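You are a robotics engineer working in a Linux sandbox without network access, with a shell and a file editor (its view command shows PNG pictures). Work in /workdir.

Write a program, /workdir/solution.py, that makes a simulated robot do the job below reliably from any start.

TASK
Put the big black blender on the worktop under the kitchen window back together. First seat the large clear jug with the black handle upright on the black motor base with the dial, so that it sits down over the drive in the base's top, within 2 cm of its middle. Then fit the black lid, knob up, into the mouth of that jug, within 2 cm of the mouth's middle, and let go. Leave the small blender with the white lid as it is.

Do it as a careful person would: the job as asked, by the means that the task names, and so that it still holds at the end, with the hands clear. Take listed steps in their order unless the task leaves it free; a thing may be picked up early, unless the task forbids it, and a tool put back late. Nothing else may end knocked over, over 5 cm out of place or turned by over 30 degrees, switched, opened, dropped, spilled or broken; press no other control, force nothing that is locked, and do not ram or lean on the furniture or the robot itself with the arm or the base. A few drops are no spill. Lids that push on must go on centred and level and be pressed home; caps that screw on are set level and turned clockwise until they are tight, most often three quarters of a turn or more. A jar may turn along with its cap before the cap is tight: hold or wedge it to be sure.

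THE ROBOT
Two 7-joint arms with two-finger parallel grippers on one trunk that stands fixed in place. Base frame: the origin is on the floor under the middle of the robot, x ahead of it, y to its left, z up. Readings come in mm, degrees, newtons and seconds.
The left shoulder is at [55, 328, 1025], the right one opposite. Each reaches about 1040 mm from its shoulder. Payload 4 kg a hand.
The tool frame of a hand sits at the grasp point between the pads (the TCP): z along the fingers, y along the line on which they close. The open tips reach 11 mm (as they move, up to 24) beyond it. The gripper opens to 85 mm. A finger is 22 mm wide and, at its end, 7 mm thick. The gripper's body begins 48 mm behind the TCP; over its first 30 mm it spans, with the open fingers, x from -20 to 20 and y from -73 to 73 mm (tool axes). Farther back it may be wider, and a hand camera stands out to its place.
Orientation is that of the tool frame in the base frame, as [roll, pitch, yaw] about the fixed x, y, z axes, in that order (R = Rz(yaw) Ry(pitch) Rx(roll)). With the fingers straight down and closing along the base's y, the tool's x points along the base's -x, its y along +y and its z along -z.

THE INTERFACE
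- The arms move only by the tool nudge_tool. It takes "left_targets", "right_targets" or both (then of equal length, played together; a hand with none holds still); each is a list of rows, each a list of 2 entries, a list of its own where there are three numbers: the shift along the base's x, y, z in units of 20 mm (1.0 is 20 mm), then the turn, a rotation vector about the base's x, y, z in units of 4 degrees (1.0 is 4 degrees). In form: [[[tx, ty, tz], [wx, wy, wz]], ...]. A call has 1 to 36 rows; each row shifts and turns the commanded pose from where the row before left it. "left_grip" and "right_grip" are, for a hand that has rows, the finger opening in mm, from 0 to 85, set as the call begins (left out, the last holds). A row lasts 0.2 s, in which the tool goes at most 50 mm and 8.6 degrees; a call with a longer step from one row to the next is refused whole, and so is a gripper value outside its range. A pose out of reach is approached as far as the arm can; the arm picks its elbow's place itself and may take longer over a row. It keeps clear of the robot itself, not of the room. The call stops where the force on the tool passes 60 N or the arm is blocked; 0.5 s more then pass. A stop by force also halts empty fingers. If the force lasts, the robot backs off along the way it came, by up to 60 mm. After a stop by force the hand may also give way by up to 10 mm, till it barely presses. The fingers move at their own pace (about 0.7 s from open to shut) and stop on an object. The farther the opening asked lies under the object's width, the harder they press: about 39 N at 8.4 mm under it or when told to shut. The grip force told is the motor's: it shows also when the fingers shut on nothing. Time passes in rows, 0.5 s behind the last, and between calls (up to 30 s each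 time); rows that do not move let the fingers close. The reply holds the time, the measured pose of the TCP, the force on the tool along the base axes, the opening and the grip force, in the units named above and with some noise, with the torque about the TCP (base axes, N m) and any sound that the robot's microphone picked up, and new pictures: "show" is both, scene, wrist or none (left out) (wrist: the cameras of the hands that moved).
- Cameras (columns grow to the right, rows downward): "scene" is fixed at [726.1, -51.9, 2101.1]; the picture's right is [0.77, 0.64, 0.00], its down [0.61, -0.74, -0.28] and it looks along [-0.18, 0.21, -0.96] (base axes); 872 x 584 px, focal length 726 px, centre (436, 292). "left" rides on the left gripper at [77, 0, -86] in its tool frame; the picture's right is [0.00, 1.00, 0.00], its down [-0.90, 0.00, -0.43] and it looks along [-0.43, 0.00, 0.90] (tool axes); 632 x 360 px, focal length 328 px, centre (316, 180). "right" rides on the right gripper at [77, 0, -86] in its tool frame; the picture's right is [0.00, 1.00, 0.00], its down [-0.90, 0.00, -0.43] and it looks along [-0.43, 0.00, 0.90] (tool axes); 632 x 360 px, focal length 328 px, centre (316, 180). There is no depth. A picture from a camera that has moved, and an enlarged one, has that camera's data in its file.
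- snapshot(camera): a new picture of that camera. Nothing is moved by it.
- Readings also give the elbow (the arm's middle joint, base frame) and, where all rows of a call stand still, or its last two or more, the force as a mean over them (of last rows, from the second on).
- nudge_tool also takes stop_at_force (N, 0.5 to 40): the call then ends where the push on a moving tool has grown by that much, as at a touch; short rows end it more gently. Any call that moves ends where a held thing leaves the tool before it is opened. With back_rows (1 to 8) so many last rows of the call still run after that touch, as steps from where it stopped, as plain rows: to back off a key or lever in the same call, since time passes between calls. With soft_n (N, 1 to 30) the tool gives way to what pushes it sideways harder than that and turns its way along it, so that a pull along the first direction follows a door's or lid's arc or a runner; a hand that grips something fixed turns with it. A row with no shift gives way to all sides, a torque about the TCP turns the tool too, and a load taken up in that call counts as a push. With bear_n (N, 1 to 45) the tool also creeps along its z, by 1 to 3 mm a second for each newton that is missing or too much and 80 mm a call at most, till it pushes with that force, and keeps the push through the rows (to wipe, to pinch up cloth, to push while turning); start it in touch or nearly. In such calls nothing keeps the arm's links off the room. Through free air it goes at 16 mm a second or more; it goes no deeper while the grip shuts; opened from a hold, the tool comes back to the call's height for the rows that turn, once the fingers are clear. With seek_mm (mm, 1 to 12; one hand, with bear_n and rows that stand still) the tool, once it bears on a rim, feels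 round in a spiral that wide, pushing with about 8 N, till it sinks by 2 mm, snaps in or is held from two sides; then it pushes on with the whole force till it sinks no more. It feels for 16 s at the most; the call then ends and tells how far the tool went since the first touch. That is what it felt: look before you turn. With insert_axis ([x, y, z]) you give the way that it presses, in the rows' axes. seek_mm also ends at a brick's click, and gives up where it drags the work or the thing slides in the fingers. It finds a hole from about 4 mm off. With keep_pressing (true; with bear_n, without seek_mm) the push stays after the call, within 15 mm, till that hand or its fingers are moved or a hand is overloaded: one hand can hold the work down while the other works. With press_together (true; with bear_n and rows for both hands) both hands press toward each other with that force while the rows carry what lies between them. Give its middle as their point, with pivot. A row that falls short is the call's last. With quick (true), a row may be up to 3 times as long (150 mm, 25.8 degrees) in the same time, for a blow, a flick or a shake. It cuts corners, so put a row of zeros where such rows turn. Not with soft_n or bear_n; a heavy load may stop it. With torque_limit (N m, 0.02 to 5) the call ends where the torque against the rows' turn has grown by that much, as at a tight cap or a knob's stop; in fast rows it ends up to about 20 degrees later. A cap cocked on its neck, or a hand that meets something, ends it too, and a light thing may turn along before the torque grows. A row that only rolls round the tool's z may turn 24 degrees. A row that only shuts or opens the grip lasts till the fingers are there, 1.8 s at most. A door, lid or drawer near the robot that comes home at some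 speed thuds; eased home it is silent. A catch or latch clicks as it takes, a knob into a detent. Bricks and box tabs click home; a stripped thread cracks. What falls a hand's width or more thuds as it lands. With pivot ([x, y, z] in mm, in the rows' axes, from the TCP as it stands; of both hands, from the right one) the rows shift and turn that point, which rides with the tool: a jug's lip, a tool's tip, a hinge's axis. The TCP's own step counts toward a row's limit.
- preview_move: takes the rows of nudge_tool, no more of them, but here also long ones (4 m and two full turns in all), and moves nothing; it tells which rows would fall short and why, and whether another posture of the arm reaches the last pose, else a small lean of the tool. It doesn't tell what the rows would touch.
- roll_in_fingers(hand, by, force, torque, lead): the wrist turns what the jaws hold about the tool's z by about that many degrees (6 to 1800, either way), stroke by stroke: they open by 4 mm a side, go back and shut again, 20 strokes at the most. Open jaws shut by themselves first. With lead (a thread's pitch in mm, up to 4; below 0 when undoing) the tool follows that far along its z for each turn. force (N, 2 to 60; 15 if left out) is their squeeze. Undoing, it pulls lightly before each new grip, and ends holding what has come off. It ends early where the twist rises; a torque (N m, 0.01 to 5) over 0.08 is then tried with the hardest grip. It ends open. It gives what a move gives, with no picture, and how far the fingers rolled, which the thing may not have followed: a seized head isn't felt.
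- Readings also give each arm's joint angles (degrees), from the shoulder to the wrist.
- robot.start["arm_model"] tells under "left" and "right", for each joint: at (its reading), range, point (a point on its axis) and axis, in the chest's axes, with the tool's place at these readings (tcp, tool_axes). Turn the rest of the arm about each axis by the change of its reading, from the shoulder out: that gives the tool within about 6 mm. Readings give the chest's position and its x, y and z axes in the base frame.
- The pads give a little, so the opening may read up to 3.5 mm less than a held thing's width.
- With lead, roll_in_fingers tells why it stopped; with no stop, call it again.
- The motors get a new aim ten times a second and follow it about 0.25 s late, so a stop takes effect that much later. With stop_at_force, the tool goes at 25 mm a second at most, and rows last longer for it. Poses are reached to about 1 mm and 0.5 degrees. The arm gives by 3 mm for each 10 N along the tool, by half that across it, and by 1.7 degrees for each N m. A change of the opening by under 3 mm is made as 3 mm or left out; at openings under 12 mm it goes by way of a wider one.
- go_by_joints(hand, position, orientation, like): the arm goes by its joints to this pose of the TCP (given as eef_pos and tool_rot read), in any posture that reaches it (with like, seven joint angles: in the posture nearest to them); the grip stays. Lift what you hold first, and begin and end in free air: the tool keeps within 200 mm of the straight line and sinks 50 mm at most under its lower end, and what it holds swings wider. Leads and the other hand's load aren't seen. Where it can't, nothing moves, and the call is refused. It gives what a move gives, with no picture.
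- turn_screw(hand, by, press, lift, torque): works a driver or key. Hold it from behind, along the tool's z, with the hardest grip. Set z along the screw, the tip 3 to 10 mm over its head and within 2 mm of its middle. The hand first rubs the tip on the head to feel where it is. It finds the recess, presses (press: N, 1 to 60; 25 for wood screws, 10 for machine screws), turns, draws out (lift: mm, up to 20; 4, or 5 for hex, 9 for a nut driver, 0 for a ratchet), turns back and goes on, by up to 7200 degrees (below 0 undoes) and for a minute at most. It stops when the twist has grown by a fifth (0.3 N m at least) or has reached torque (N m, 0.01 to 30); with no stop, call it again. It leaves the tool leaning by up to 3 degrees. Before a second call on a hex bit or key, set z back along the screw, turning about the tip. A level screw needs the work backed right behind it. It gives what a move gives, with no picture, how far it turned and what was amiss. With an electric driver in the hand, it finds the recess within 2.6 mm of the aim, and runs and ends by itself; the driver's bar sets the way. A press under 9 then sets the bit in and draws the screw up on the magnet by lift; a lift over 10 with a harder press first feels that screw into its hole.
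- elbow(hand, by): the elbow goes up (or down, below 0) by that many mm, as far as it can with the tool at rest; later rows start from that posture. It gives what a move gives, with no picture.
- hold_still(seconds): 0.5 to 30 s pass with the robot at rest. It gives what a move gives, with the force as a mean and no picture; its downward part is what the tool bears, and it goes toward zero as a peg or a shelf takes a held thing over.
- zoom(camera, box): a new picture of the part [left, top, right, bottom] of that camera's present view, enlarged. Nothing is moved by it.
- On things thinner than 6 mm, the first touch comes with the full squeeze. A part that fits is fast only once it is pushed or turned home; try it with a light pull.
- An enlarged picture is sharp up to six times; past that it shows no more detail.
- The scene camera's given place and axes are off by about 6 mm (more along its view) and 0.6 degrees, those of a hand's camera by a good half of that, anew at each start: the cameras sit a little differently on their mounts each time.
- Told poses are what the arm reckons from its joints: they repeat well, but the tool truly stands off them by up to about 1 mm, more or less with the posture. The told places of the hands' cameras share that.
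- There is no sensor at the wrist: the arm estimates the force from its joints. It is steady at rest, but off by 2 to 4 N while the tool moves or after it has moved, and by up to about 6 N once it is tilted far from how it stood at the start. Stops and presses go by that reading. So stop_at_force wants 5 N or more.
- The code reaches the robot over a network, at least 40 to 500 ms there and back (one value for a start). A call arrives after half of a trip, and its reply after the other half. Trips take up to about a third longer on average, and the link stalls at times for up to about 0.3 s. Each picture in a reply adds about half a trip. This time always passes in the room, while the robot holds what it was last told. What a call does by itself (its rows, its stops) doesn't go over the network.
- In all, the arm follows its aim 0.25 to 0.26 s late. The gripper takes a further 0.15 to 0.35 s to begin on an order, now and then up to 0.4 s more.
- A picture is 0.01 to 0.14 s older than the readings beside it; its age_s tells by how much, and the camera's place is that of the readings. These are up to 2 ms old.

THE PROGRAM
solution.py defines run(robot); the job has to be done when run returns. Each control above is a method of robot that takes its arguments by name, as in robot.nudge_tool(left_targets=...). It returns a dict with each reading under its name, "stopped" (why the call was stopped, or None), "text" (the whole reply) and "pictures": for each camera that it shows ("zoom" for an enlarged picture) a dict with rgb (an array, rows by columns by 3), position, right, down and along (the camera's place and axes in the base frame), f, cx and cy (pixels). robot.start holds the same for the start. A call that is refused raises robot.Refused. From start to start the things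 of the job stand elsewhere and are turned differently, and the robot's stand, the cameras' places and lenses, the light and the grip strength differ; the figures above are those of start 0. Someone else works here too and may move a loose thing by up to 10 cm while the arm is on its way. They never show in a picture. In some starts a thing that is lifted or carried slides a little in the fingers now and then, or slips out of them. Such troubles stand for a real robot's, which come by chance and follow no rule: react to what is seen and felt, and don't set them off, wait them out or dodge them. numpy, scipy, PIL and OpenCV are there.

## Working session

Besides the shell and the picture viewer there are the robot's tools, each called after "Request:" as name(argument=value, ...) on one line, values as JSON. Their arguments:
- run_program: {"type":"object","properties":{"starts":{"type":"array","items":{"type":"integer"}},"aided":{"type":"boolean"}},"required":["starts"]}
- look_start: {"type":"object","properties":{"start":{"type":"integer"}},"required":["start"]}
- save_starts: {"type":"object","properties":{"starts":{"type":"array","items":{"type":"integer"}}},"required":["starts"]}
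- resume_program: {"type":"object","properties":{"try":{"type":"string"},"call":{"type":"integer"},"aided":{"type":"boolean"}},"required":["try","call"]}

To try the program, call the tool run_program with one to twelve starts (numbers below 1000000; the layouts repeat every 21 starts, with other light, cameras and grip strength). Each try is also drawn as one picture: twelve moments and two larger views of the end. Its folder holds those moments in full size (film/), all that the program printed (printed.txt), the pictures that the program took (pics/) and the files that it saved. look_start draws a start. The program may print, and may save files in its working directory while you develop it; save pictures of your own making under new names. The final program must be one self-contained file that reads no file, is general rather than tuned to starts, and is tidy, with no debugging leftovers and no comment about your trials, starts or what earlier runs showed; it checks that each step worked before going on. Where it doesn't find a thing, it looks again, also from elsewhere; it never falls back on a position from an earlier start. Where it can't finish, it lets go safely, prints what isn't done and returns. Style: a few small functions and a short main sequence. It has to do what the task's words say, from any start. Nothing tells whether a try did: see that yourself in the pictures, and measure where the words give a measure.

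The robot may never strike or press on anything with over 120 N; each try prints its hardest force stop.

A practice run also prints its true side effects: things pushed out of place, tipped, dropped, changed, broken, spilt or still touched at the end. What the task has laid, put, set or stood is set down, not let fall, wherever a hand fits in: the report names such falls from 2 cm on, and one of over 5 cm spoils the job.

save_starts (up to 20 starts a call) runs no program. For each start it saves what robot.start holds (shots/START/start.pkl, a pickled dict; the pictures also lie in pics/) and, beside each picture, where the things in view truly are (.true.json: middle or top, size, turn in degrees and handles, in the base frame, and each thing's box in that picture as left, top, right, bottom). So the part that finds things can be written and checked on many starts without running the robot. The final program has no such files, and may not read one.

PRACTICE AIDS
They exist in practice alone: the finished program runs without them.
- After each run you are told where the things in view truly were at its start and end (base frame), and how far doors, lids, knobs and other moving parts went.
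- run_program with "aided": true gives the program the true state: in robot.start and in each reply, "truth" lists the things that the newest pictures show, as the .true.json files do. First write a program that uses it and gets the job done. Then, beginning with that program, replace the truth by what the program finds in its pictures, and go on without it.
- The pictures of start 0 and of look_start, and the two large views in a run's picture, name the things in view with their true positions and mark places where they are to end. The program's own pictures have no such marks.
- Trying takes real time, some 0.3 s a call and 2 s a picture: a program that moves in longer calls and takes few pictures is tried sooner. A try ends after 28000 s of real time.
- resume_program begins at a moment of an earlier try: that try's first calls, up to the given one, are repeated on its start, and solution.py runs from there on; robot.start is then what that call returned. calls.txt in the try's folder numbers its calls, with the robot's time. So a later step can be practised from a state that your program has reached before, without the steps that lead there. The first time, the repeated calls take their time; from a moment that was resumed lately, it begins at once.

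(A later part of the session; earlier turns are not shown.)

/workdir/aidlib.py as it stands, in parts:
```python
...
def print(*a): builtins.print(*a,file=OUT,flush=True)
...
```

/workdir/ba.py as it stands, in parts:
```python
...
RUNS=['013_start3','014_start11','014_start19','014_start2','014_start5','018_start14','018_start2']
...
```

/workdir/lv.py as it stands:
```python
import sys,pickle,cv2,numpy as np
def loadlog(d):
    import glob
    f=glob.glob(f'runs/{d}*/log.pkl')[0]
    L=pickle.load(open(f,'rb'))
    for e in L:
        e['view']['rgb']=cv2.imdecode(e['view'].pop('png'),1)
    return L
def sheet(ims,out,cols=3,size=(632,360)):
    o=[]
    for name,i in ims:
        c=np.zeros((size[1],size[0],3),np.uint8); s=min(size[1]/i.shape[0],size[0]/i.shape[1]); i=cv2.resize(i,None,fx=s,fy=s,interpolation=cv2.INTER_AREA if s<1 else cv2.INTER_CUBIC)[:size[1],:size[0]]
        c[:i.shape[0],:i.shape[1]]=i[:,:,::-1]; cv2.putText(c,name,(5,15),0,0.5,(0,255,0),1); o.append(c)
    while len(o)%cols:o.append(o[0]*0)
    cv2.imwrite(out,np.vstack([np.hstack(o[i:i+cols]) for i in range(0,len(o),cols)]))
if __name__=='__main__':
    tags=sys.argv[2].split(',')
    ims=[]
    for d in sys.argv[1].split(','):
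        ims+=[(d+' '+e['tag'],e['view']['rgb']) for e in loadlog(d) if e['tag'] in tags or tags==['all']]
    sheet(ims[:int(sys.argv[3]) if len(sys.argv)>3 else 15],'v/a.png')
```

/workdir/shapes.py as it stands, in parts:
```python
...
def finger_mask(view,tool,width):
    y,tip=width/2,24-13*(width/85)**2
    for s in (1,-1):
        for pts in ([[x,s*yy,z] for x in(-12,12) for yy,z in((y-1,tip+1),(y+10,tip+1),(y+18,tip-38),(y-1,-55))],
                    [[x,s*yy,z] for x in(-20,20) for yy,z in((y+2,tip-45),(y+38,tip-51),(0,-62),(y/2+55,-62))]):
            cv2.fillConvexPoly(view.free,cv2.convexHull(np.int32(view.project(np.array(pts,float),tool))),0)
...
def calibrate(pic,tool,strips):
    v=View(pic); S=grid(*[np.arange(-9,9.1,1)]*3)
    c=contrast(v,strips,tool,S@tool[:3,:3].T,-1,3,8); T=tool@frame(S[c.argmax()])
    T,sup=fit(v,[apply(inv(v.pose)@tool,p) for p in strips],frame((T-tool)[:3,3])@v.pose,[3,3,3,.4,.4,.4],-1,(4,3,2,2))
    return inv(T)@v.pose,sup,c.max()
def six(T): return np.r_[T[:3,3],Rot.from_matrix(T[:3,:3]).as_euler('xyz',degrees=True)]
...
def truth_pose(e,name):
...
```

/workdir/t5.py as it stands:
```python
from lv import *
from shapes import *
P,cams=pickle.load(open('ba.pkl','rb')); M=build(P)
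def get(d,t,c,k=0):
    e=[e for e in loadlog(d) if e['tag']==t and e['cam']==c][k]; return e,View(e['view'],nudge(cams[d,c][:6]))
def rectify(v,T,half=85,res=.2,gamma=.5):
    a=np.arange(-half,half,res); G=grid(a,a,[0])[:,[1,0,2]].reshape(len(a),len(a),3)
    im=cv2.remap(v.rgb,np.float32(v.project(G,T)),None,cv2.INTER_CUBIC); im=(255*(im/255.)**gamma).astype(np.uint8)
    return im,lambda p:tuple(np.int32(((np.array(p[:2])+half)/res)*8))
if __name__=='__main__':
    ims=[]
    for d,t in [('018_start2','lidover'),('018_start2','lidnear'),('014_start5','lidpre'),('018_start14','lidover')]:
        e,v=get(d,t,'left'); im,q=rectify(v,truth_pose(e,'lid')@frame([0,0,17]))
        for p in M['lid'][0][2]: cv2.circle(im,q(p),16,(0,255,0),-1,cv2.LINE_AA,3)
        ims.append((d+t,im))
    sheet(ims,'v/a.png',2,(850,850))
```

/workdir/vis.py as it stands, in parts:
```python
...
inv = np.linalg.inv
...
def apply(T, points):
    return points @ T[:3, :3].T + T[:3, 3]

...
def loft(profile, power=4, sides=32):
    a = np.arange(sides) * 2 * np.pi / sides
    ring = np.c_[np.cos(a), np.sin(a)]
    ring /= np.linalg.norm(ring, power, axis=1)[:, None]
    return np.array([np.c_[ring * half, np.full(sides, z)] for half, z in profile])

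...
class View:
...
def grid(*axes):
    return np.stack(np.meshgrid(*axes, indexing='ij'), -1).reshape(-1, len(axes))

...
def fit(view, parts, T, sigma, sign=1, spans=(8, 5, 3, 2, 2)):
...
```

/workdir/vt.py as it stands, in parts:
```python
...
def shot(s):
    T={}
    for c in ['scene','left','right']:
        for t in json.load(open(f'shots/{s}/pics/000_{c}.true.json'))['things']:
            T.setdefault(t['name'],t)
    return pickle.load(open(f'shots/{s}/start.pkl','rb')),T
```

View /workdir/v/a.png

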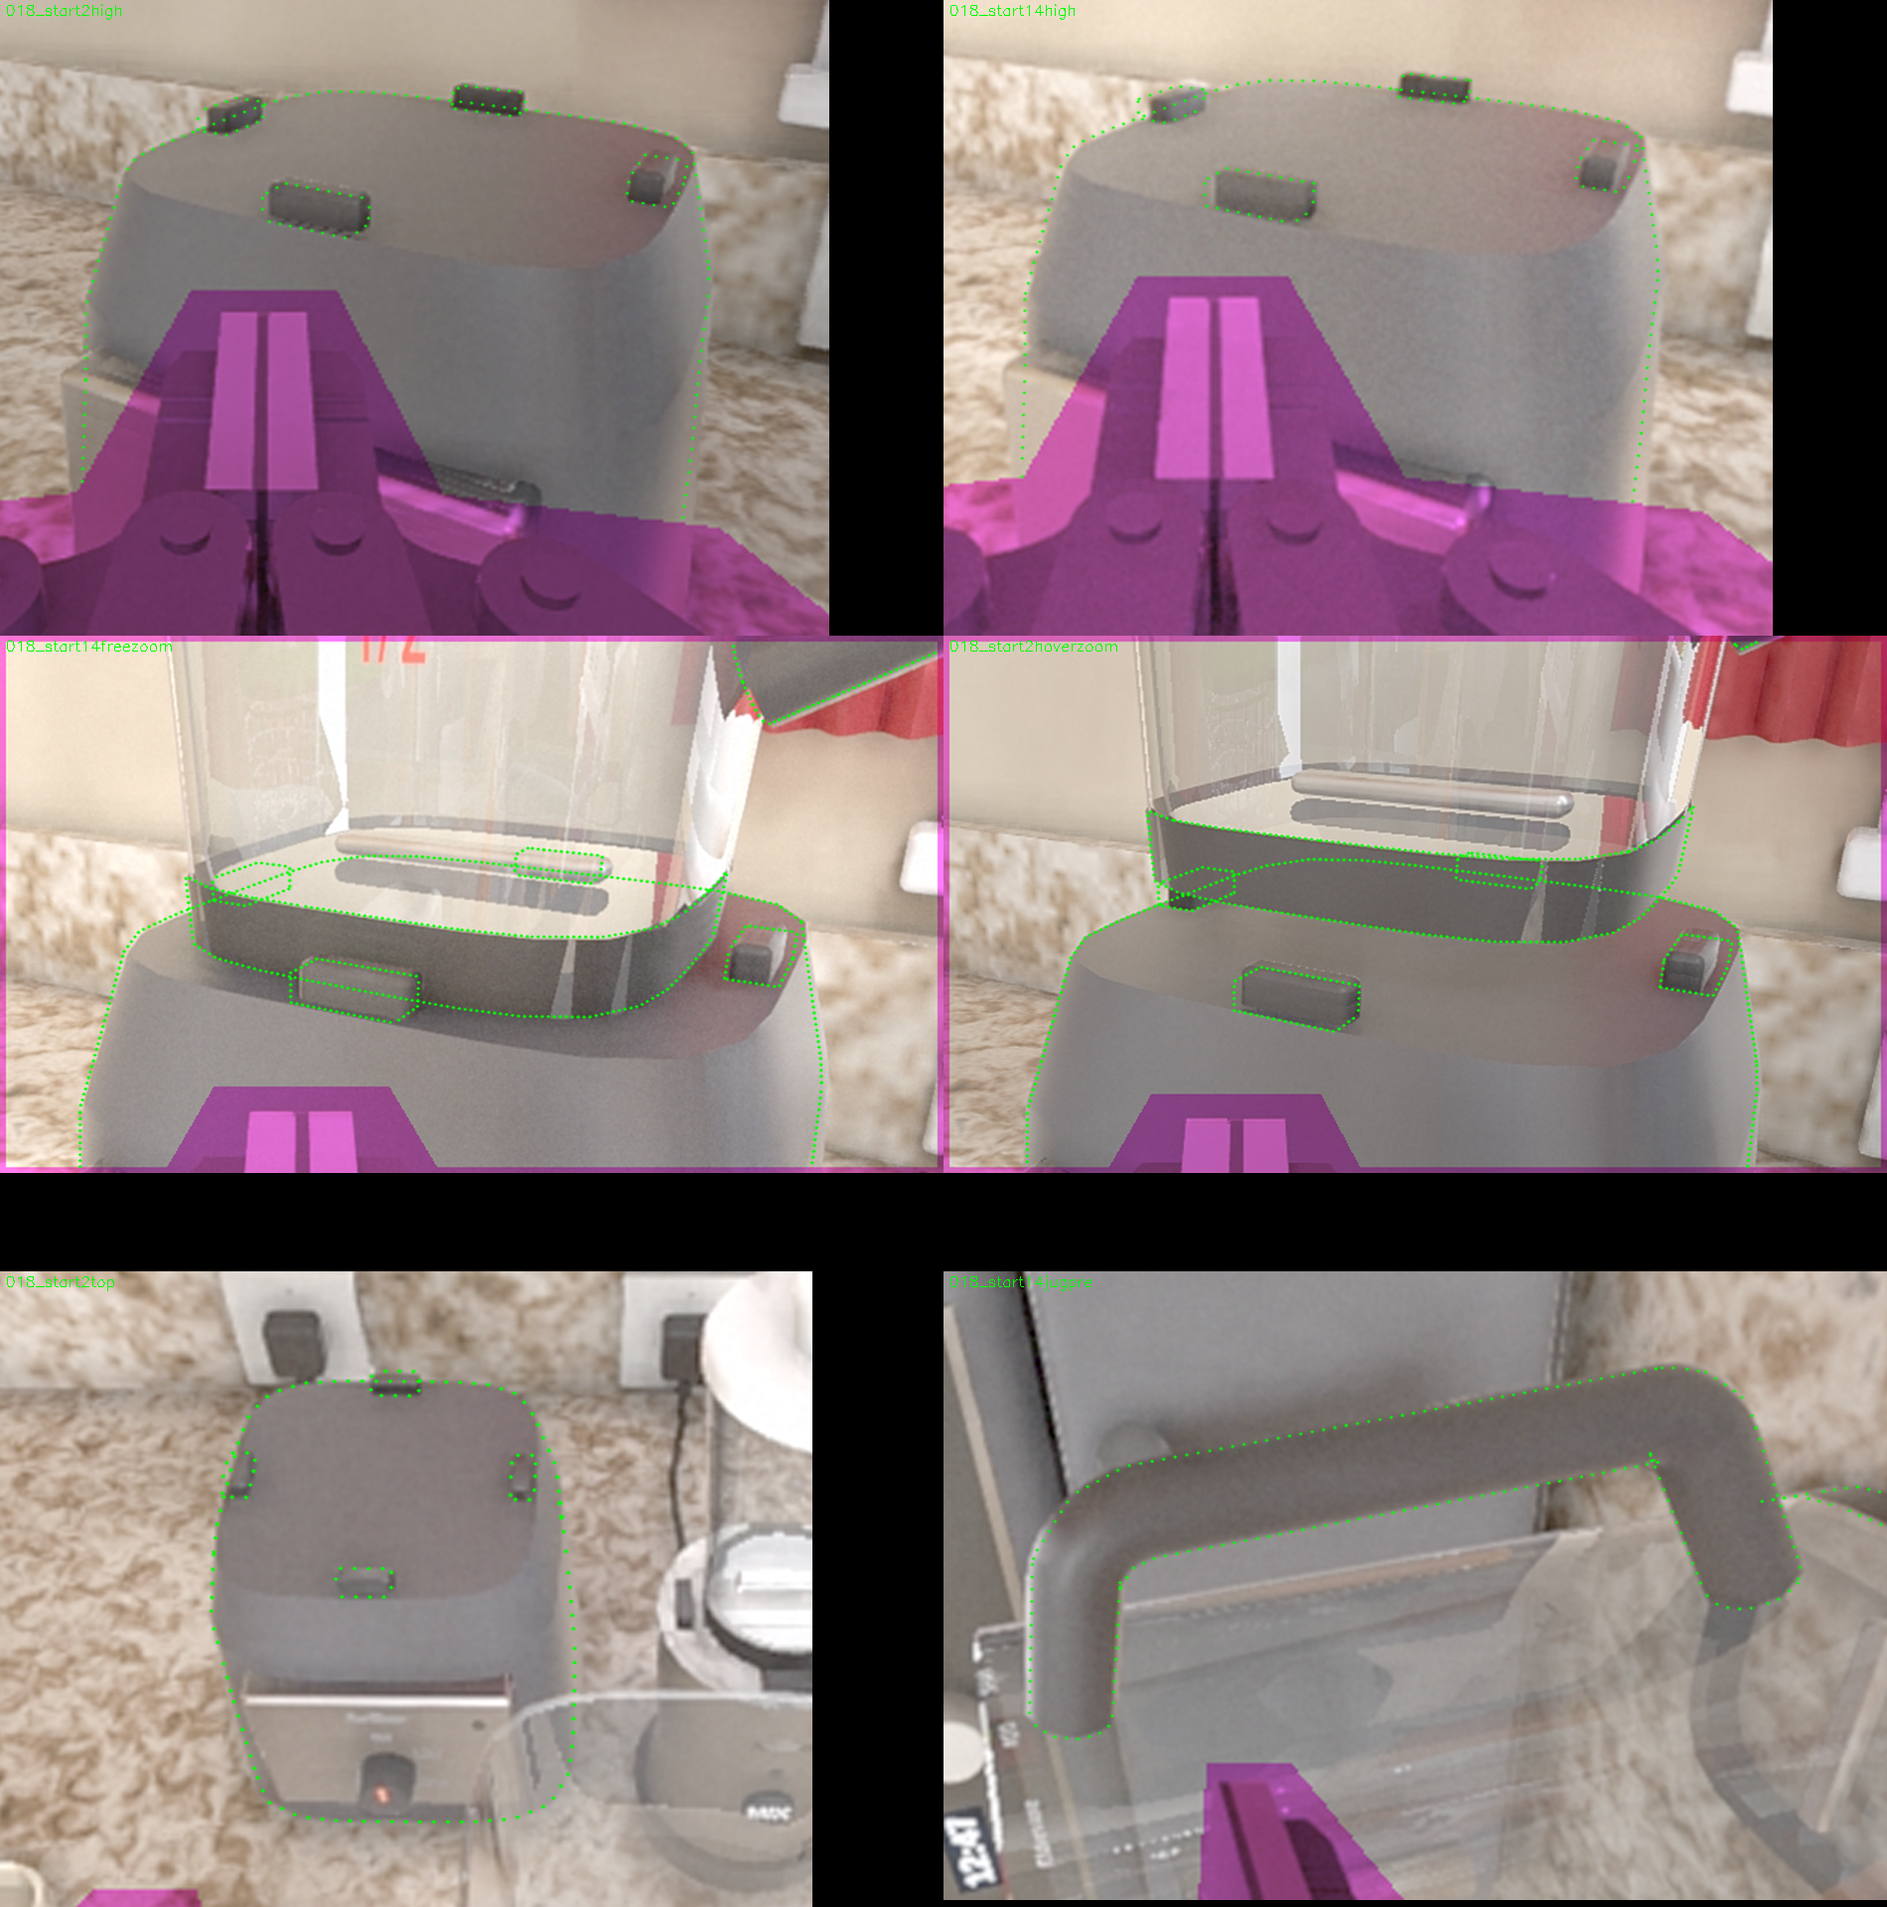

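```bash
cd /workdir && cat > t7.py <<'E'
import numpy as np
from vt import shot
from vis import frame,grid
np.set_printoptions(precision=0,suppress=True,linewidth=200)
def wrist(p,az,down,back=310):
    a,d=np.radians(az),np.radians(down); return p-back*np.c_[np.cos(a)*np.cos(d),np.sin(a)*np.cos(d),-np.sin(d)]
S=np.array([60,330,1025])
def plan(lid,yaw,base):
    down,az,k=grid([20,25,30,35,40],np.arange(32,62,2),[-2,-1,0,1,2,3]).T
    pick=az+yaw%90+90*k
    a=wrist(np.r_[lid,965],pick,down); b=wrist(np.r_[base,1355],az,down)
    m=np.min([720-np.linalg.norm(b-S,axis=1),np.linalg.norm(a-S,axis=1)-265,base[0]-215-a[:,0],(pick+15)*3,(100-pick)*3,np.full(len(a),25)],0)
    i=(m-abs(down-30)/5-abs(az-42)/5).argmax(); return np.array([m[i],down[i],az[i],pick[i]])
rng=np.random.default_rng(0)
for s in range(21):
    st,T=shot(s); b=np.array(T['jug blender base']['top'][:2]); l=T['blender lid']; p=np.array(l['centre'][:2])
    bad=np.mean([plan(p,y,b)[0]<0 for y in range(0,90,3)])
    bad2=np.mean([plan(np.clip(p+rng.uniform(-70,70,2),[b[0]-290,0],[b[0]-170,560]),y,b)[0]<0 for y in range(0,90,1)])
    print(s,b,p,l['yaw'],plan(p,l['yaw'],b),'%.2f %.2f'%(bad,bad2))
E
python3 t7.py
cat > t8.py <<'E'
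from t5 import *
np.set_printoptions(precision=1,suppress=True,linewidth=200)
from ba import RUNS
for d in RUNS:
    L=loadlog(d); e=[e for e in L if e['tag']=='top' and e['cam']=='left'][0]; F,sup,_=calibrate(e['view'],e['tool'],M['strip'])
    print(d,'calib err',np.round(six(F)-cams[d,'left'][:6],2).tolist(),round(sup,2))
    held=None
    for e in L:
        if e['tag']=='lidat': held=inv(e['tool'])@truth_pose(e,'lid')
        if e['tag'] in('lidlifted','lidhigh','lidabove','lidseated') and e['width']>20:
            v=View(e['view'],F); finger_mask(v,e['tool'],e['width'])
            T,sup=fit(v,[apply(held,p) for p in M['lid']],e['tool'],[4,1,4,2,5,2],spans=(16,10,6,3,2,2)); T=T@held
            t=e['known']['blender lid']; rim=apply(T,loft([(63,0),(69.4,17),(18,42)])[[0,1]].reshape(-1,3))
            print('  ',e['tag'],'err',apply(T,np.array([0,0,21.]))-t['centre'],'yaw %.1f'%((six(T)[5]-t['yaw']+45)%90-45),'tilt %.1f'%np.degrees(np.arccos(T[2,2])),t['tilt'],'low %.1f'%rim[:,2].min(),t['foot_top_z'][0],'sup %.2f'%sup)
            held=inv(e['tool'])@T
E
python3 t8.py
```

```text
0 [780. 425.] [529. 376.] -122.0 [25. 30. 32. 90.] 0.03 0.09
1 [780. 475.] [591. 467.] -6.0 [25. 25. 42. 36.] 0.00 0.00
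2 [680. 425.] [450. 488.] 89.0 [14. 30. 60. 59.] 0.23 0.20
3 [780. 425.] [506. 408.] -89.0 [25. 20. 48. 49.] 0.13 0.08
4 [830. 425.] [584. 303.] 13.0 [25. 20. 36. 49.] 0.00 0.01
5 [830. 425.] [566. 333.] -68.0 [25. 20. 36. 58.] 0.00 0.03
6 [830. 425.] [566. 214.] -118.0 [18. 20. 32. 94.] 0.00 0.00
7 [680. 425.] [473. 445.] 68.0 [-7. 40. 56. 34.] 0.20 0.08
8 [730. 425.] [492. 445.] 118.0 [25. 30. 42. 70.] 0.13 0.08
9 [730. 475.] [545. 466.] -96.0 [25. 30. 44. 38.] 0.00 0.03
10 [730. 425.] [508. 449.] 128.0 [25. 30. 42. 80.] 0.00 0.09
11 [730. 525.] [472. 504.] -166.0 [25. 30. 44. 58.] 0.17 0.12
12 [780. 425.] [536. 425.] -172.0 [25. 25. 42. 50.] 0.10 0.10
13 [780. 425.] [545. 467.] -36.0 [25. 30. 32. 86.] 0.00 0.06
14 [730. 425.] [481. 346.] 51.0 [25. 30. 40. 91.] 0.00 0.04
15 [830. 425.] [596. 420.] 110.0 [25. 20. 36. 56.] 0.00 0.02
16 [780. 425.] [605. 440.] 92.0 [25. 25. 42. 44.] 0.00 0.00
17 [830. 425.] [597. 366.] 69.0 [ 9. 25. 34. 13.] 0.00 0.04
18 [730. 425.] [500. 286.] -169.0 [25. 30. 42. 53.] 0.00 0.02
19 [780. 475.] [563. 526.] 99.0 [25. 25. 42. 51.] 0.00 0.00
20 [730. 425.] [505. 480.] 77.0 [ 6. 40. 34. 21.] 0.00 0.12
013_start3 calib err [0.3, 0.33, -0.01, 0.25, -0.14, 0.04] 0.89
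   lidlifted err [0.7  1.37 0.14] yaw 0.4 tilt 0.2 0 low 954.9 955.0 sup 1.00
   lidhigh err [0.34 0.94 0.59] yaw 0.3 tilt 0.2 0 low 1331.3 1331.0 sup 0.98
   lidabove err [0.59 1.01 0.15] yaw -0.5 tilt 0.6 0 low 1331.4 1332.0 sup 1.00
   lidseated err [ 0.22 -3.09 -4.22] yaw -3.2 tilt 4.5 0 low 1297.2 1307.0 sup 0.54
014_start11 calib err [-0.1, 0.28, -0.06, 0.19, 0.07, 0.04] 0.89
   lidlifted err [-0.2  -0.1  -0.15] yaw 0.3 tilt 0.4 0 low 954.5 955.0 sup 1.00
   lidhigh err [ 0.26 -0.6  -0.08] yaw 0.2 tilt 0.4 0 low 1336.4 1336.0 sup 0.99
   lidabove err [ 0.33 -1.21  0.56] yaw -0.3 tilt 3.9 4 low 1332.7 1331.0 sup 0.98
   lidseated err [ 0.8  -0.69  0.17] yaw -0.4 tilt 4.5 5 low 1315.7 1313.0 sup 0.99
014_start19 calib err [-0.44, 0.27, -0.16, 0.16, 0.14, -0.16] 0.92
   lidlifted err [ 0.12 -0.72 -0.19] yaw 0.5 tilt 0.7 0 low 953.9 954.0 sup 1.00
   lidhigh err [ 0.09 -0.6   0.74] yaw -0.4 tilt 0.4 0 low 1331.3 1331.0 sup 0.99
   lidabove err [-0.55 -0.99 -0.08] yaw 0.2 tilt 0.4 0 low 1331.5 1331.0 sup 0.98
   lidseated err [ 0.21 -1.71 -5.95] yaw 0.4 tilt 5.5 0 low 1294.9 1307.0 sup 0.61
014_start2 calib err [-0.11, 0.01, -0.0, -0.01, 0.01, -0.07] 0.98
   lidlifted err [ 0.03 -0.24 -0.18] yaw 0.4 tilt 0.5 0 low 954.2 955.0 sup 1.00
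   lidhigh err [ 0.18 -0.24 -0.83] yaw 0.4 tilt 1.0 0 low 1329.9 1331.0 sup 1.00
   lidabove err [-0.4  -0.57 -0.77] yaw 0.6 tilt 0.8 0 low 1330.3 1332.0 sup 0.97
   lidseated err [-1.45 -7.66 -3.51] yaw -2.7 tilt 4.1 0 low 1298.2 1307.0 sup 0.53
014_start5 calib err [-0.22, 0.28, -0.12, 0.16, 0.1, -0.03] 0.86
   lidlifted err [-0.48 -0.24 -0.33] yaw -0.4 tilt 0.2 0 low 954.4 955.0 sup 0.99
   lidhigh err [ 0.33 -0.07  0.13] yaw -0.3 tilt 0.7 0 low 1330.3 1331.0 sup 0.99
   lidabove err [-0.08  0.32 -0.46] yaw 0.2 tilt 0.6 0 low 1330.8 1332.0 sup 1.00
   lidseated err [-0.49 -0.69 -1.78] yaw 0.2 tilt 2.1 0 low 1302.8 1307.0 sup 0.57
018_start14 calib err [0.25, 0.4, -0.46, 0.12, -0.16, -0.04] 0.88
   lidlifted err [-0.17 -0.77 -0.56] yaw 0.3 tilt 0.2 0 low 954.2 954.0 sup 1.00
   lidhigh err [-0.65  0.1   0.3 ] yaw 0.1 tilt 3.1 3 low 1326.4 1325.0 sup 1.00
   lidabove err [-0.33  0.44 -0.  ] yaw 0.1 tilt 3.0 3 low 1326.2 1325.0 sup 1.00
   lidseated err [ 0.74 -0.8  -4.38] yaw 0.6 tilt 6.6 5 low 1300.2 1305.0 sup 0.67
018_start2 calib err [-0.08, -0.03, 0.04, -0.01, 0.0, -0.04] 0.98
   lidlifted err [-1.43 -0.09 -0.04] yaw -0.1 tilt 0.2 0 low 954.7 955.0 sup 0.99
   lidhigh err [-0.97 -0.46  0.21] yaw 0.2 tilt 0.1 0 low 1331.1 1331.0 sup 1.00
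   lidabove err [-0.57 -0.04 -0.1 ] yaw -0.2 tilt 0.2 0 low 1331.6 1332.0 sup 0.98
   lidseated err [-0.93 -0.01 -0.2 ] yaw 0.6 tilt 0.3 0 low 1306.5 1307.0 sup 0.49
```

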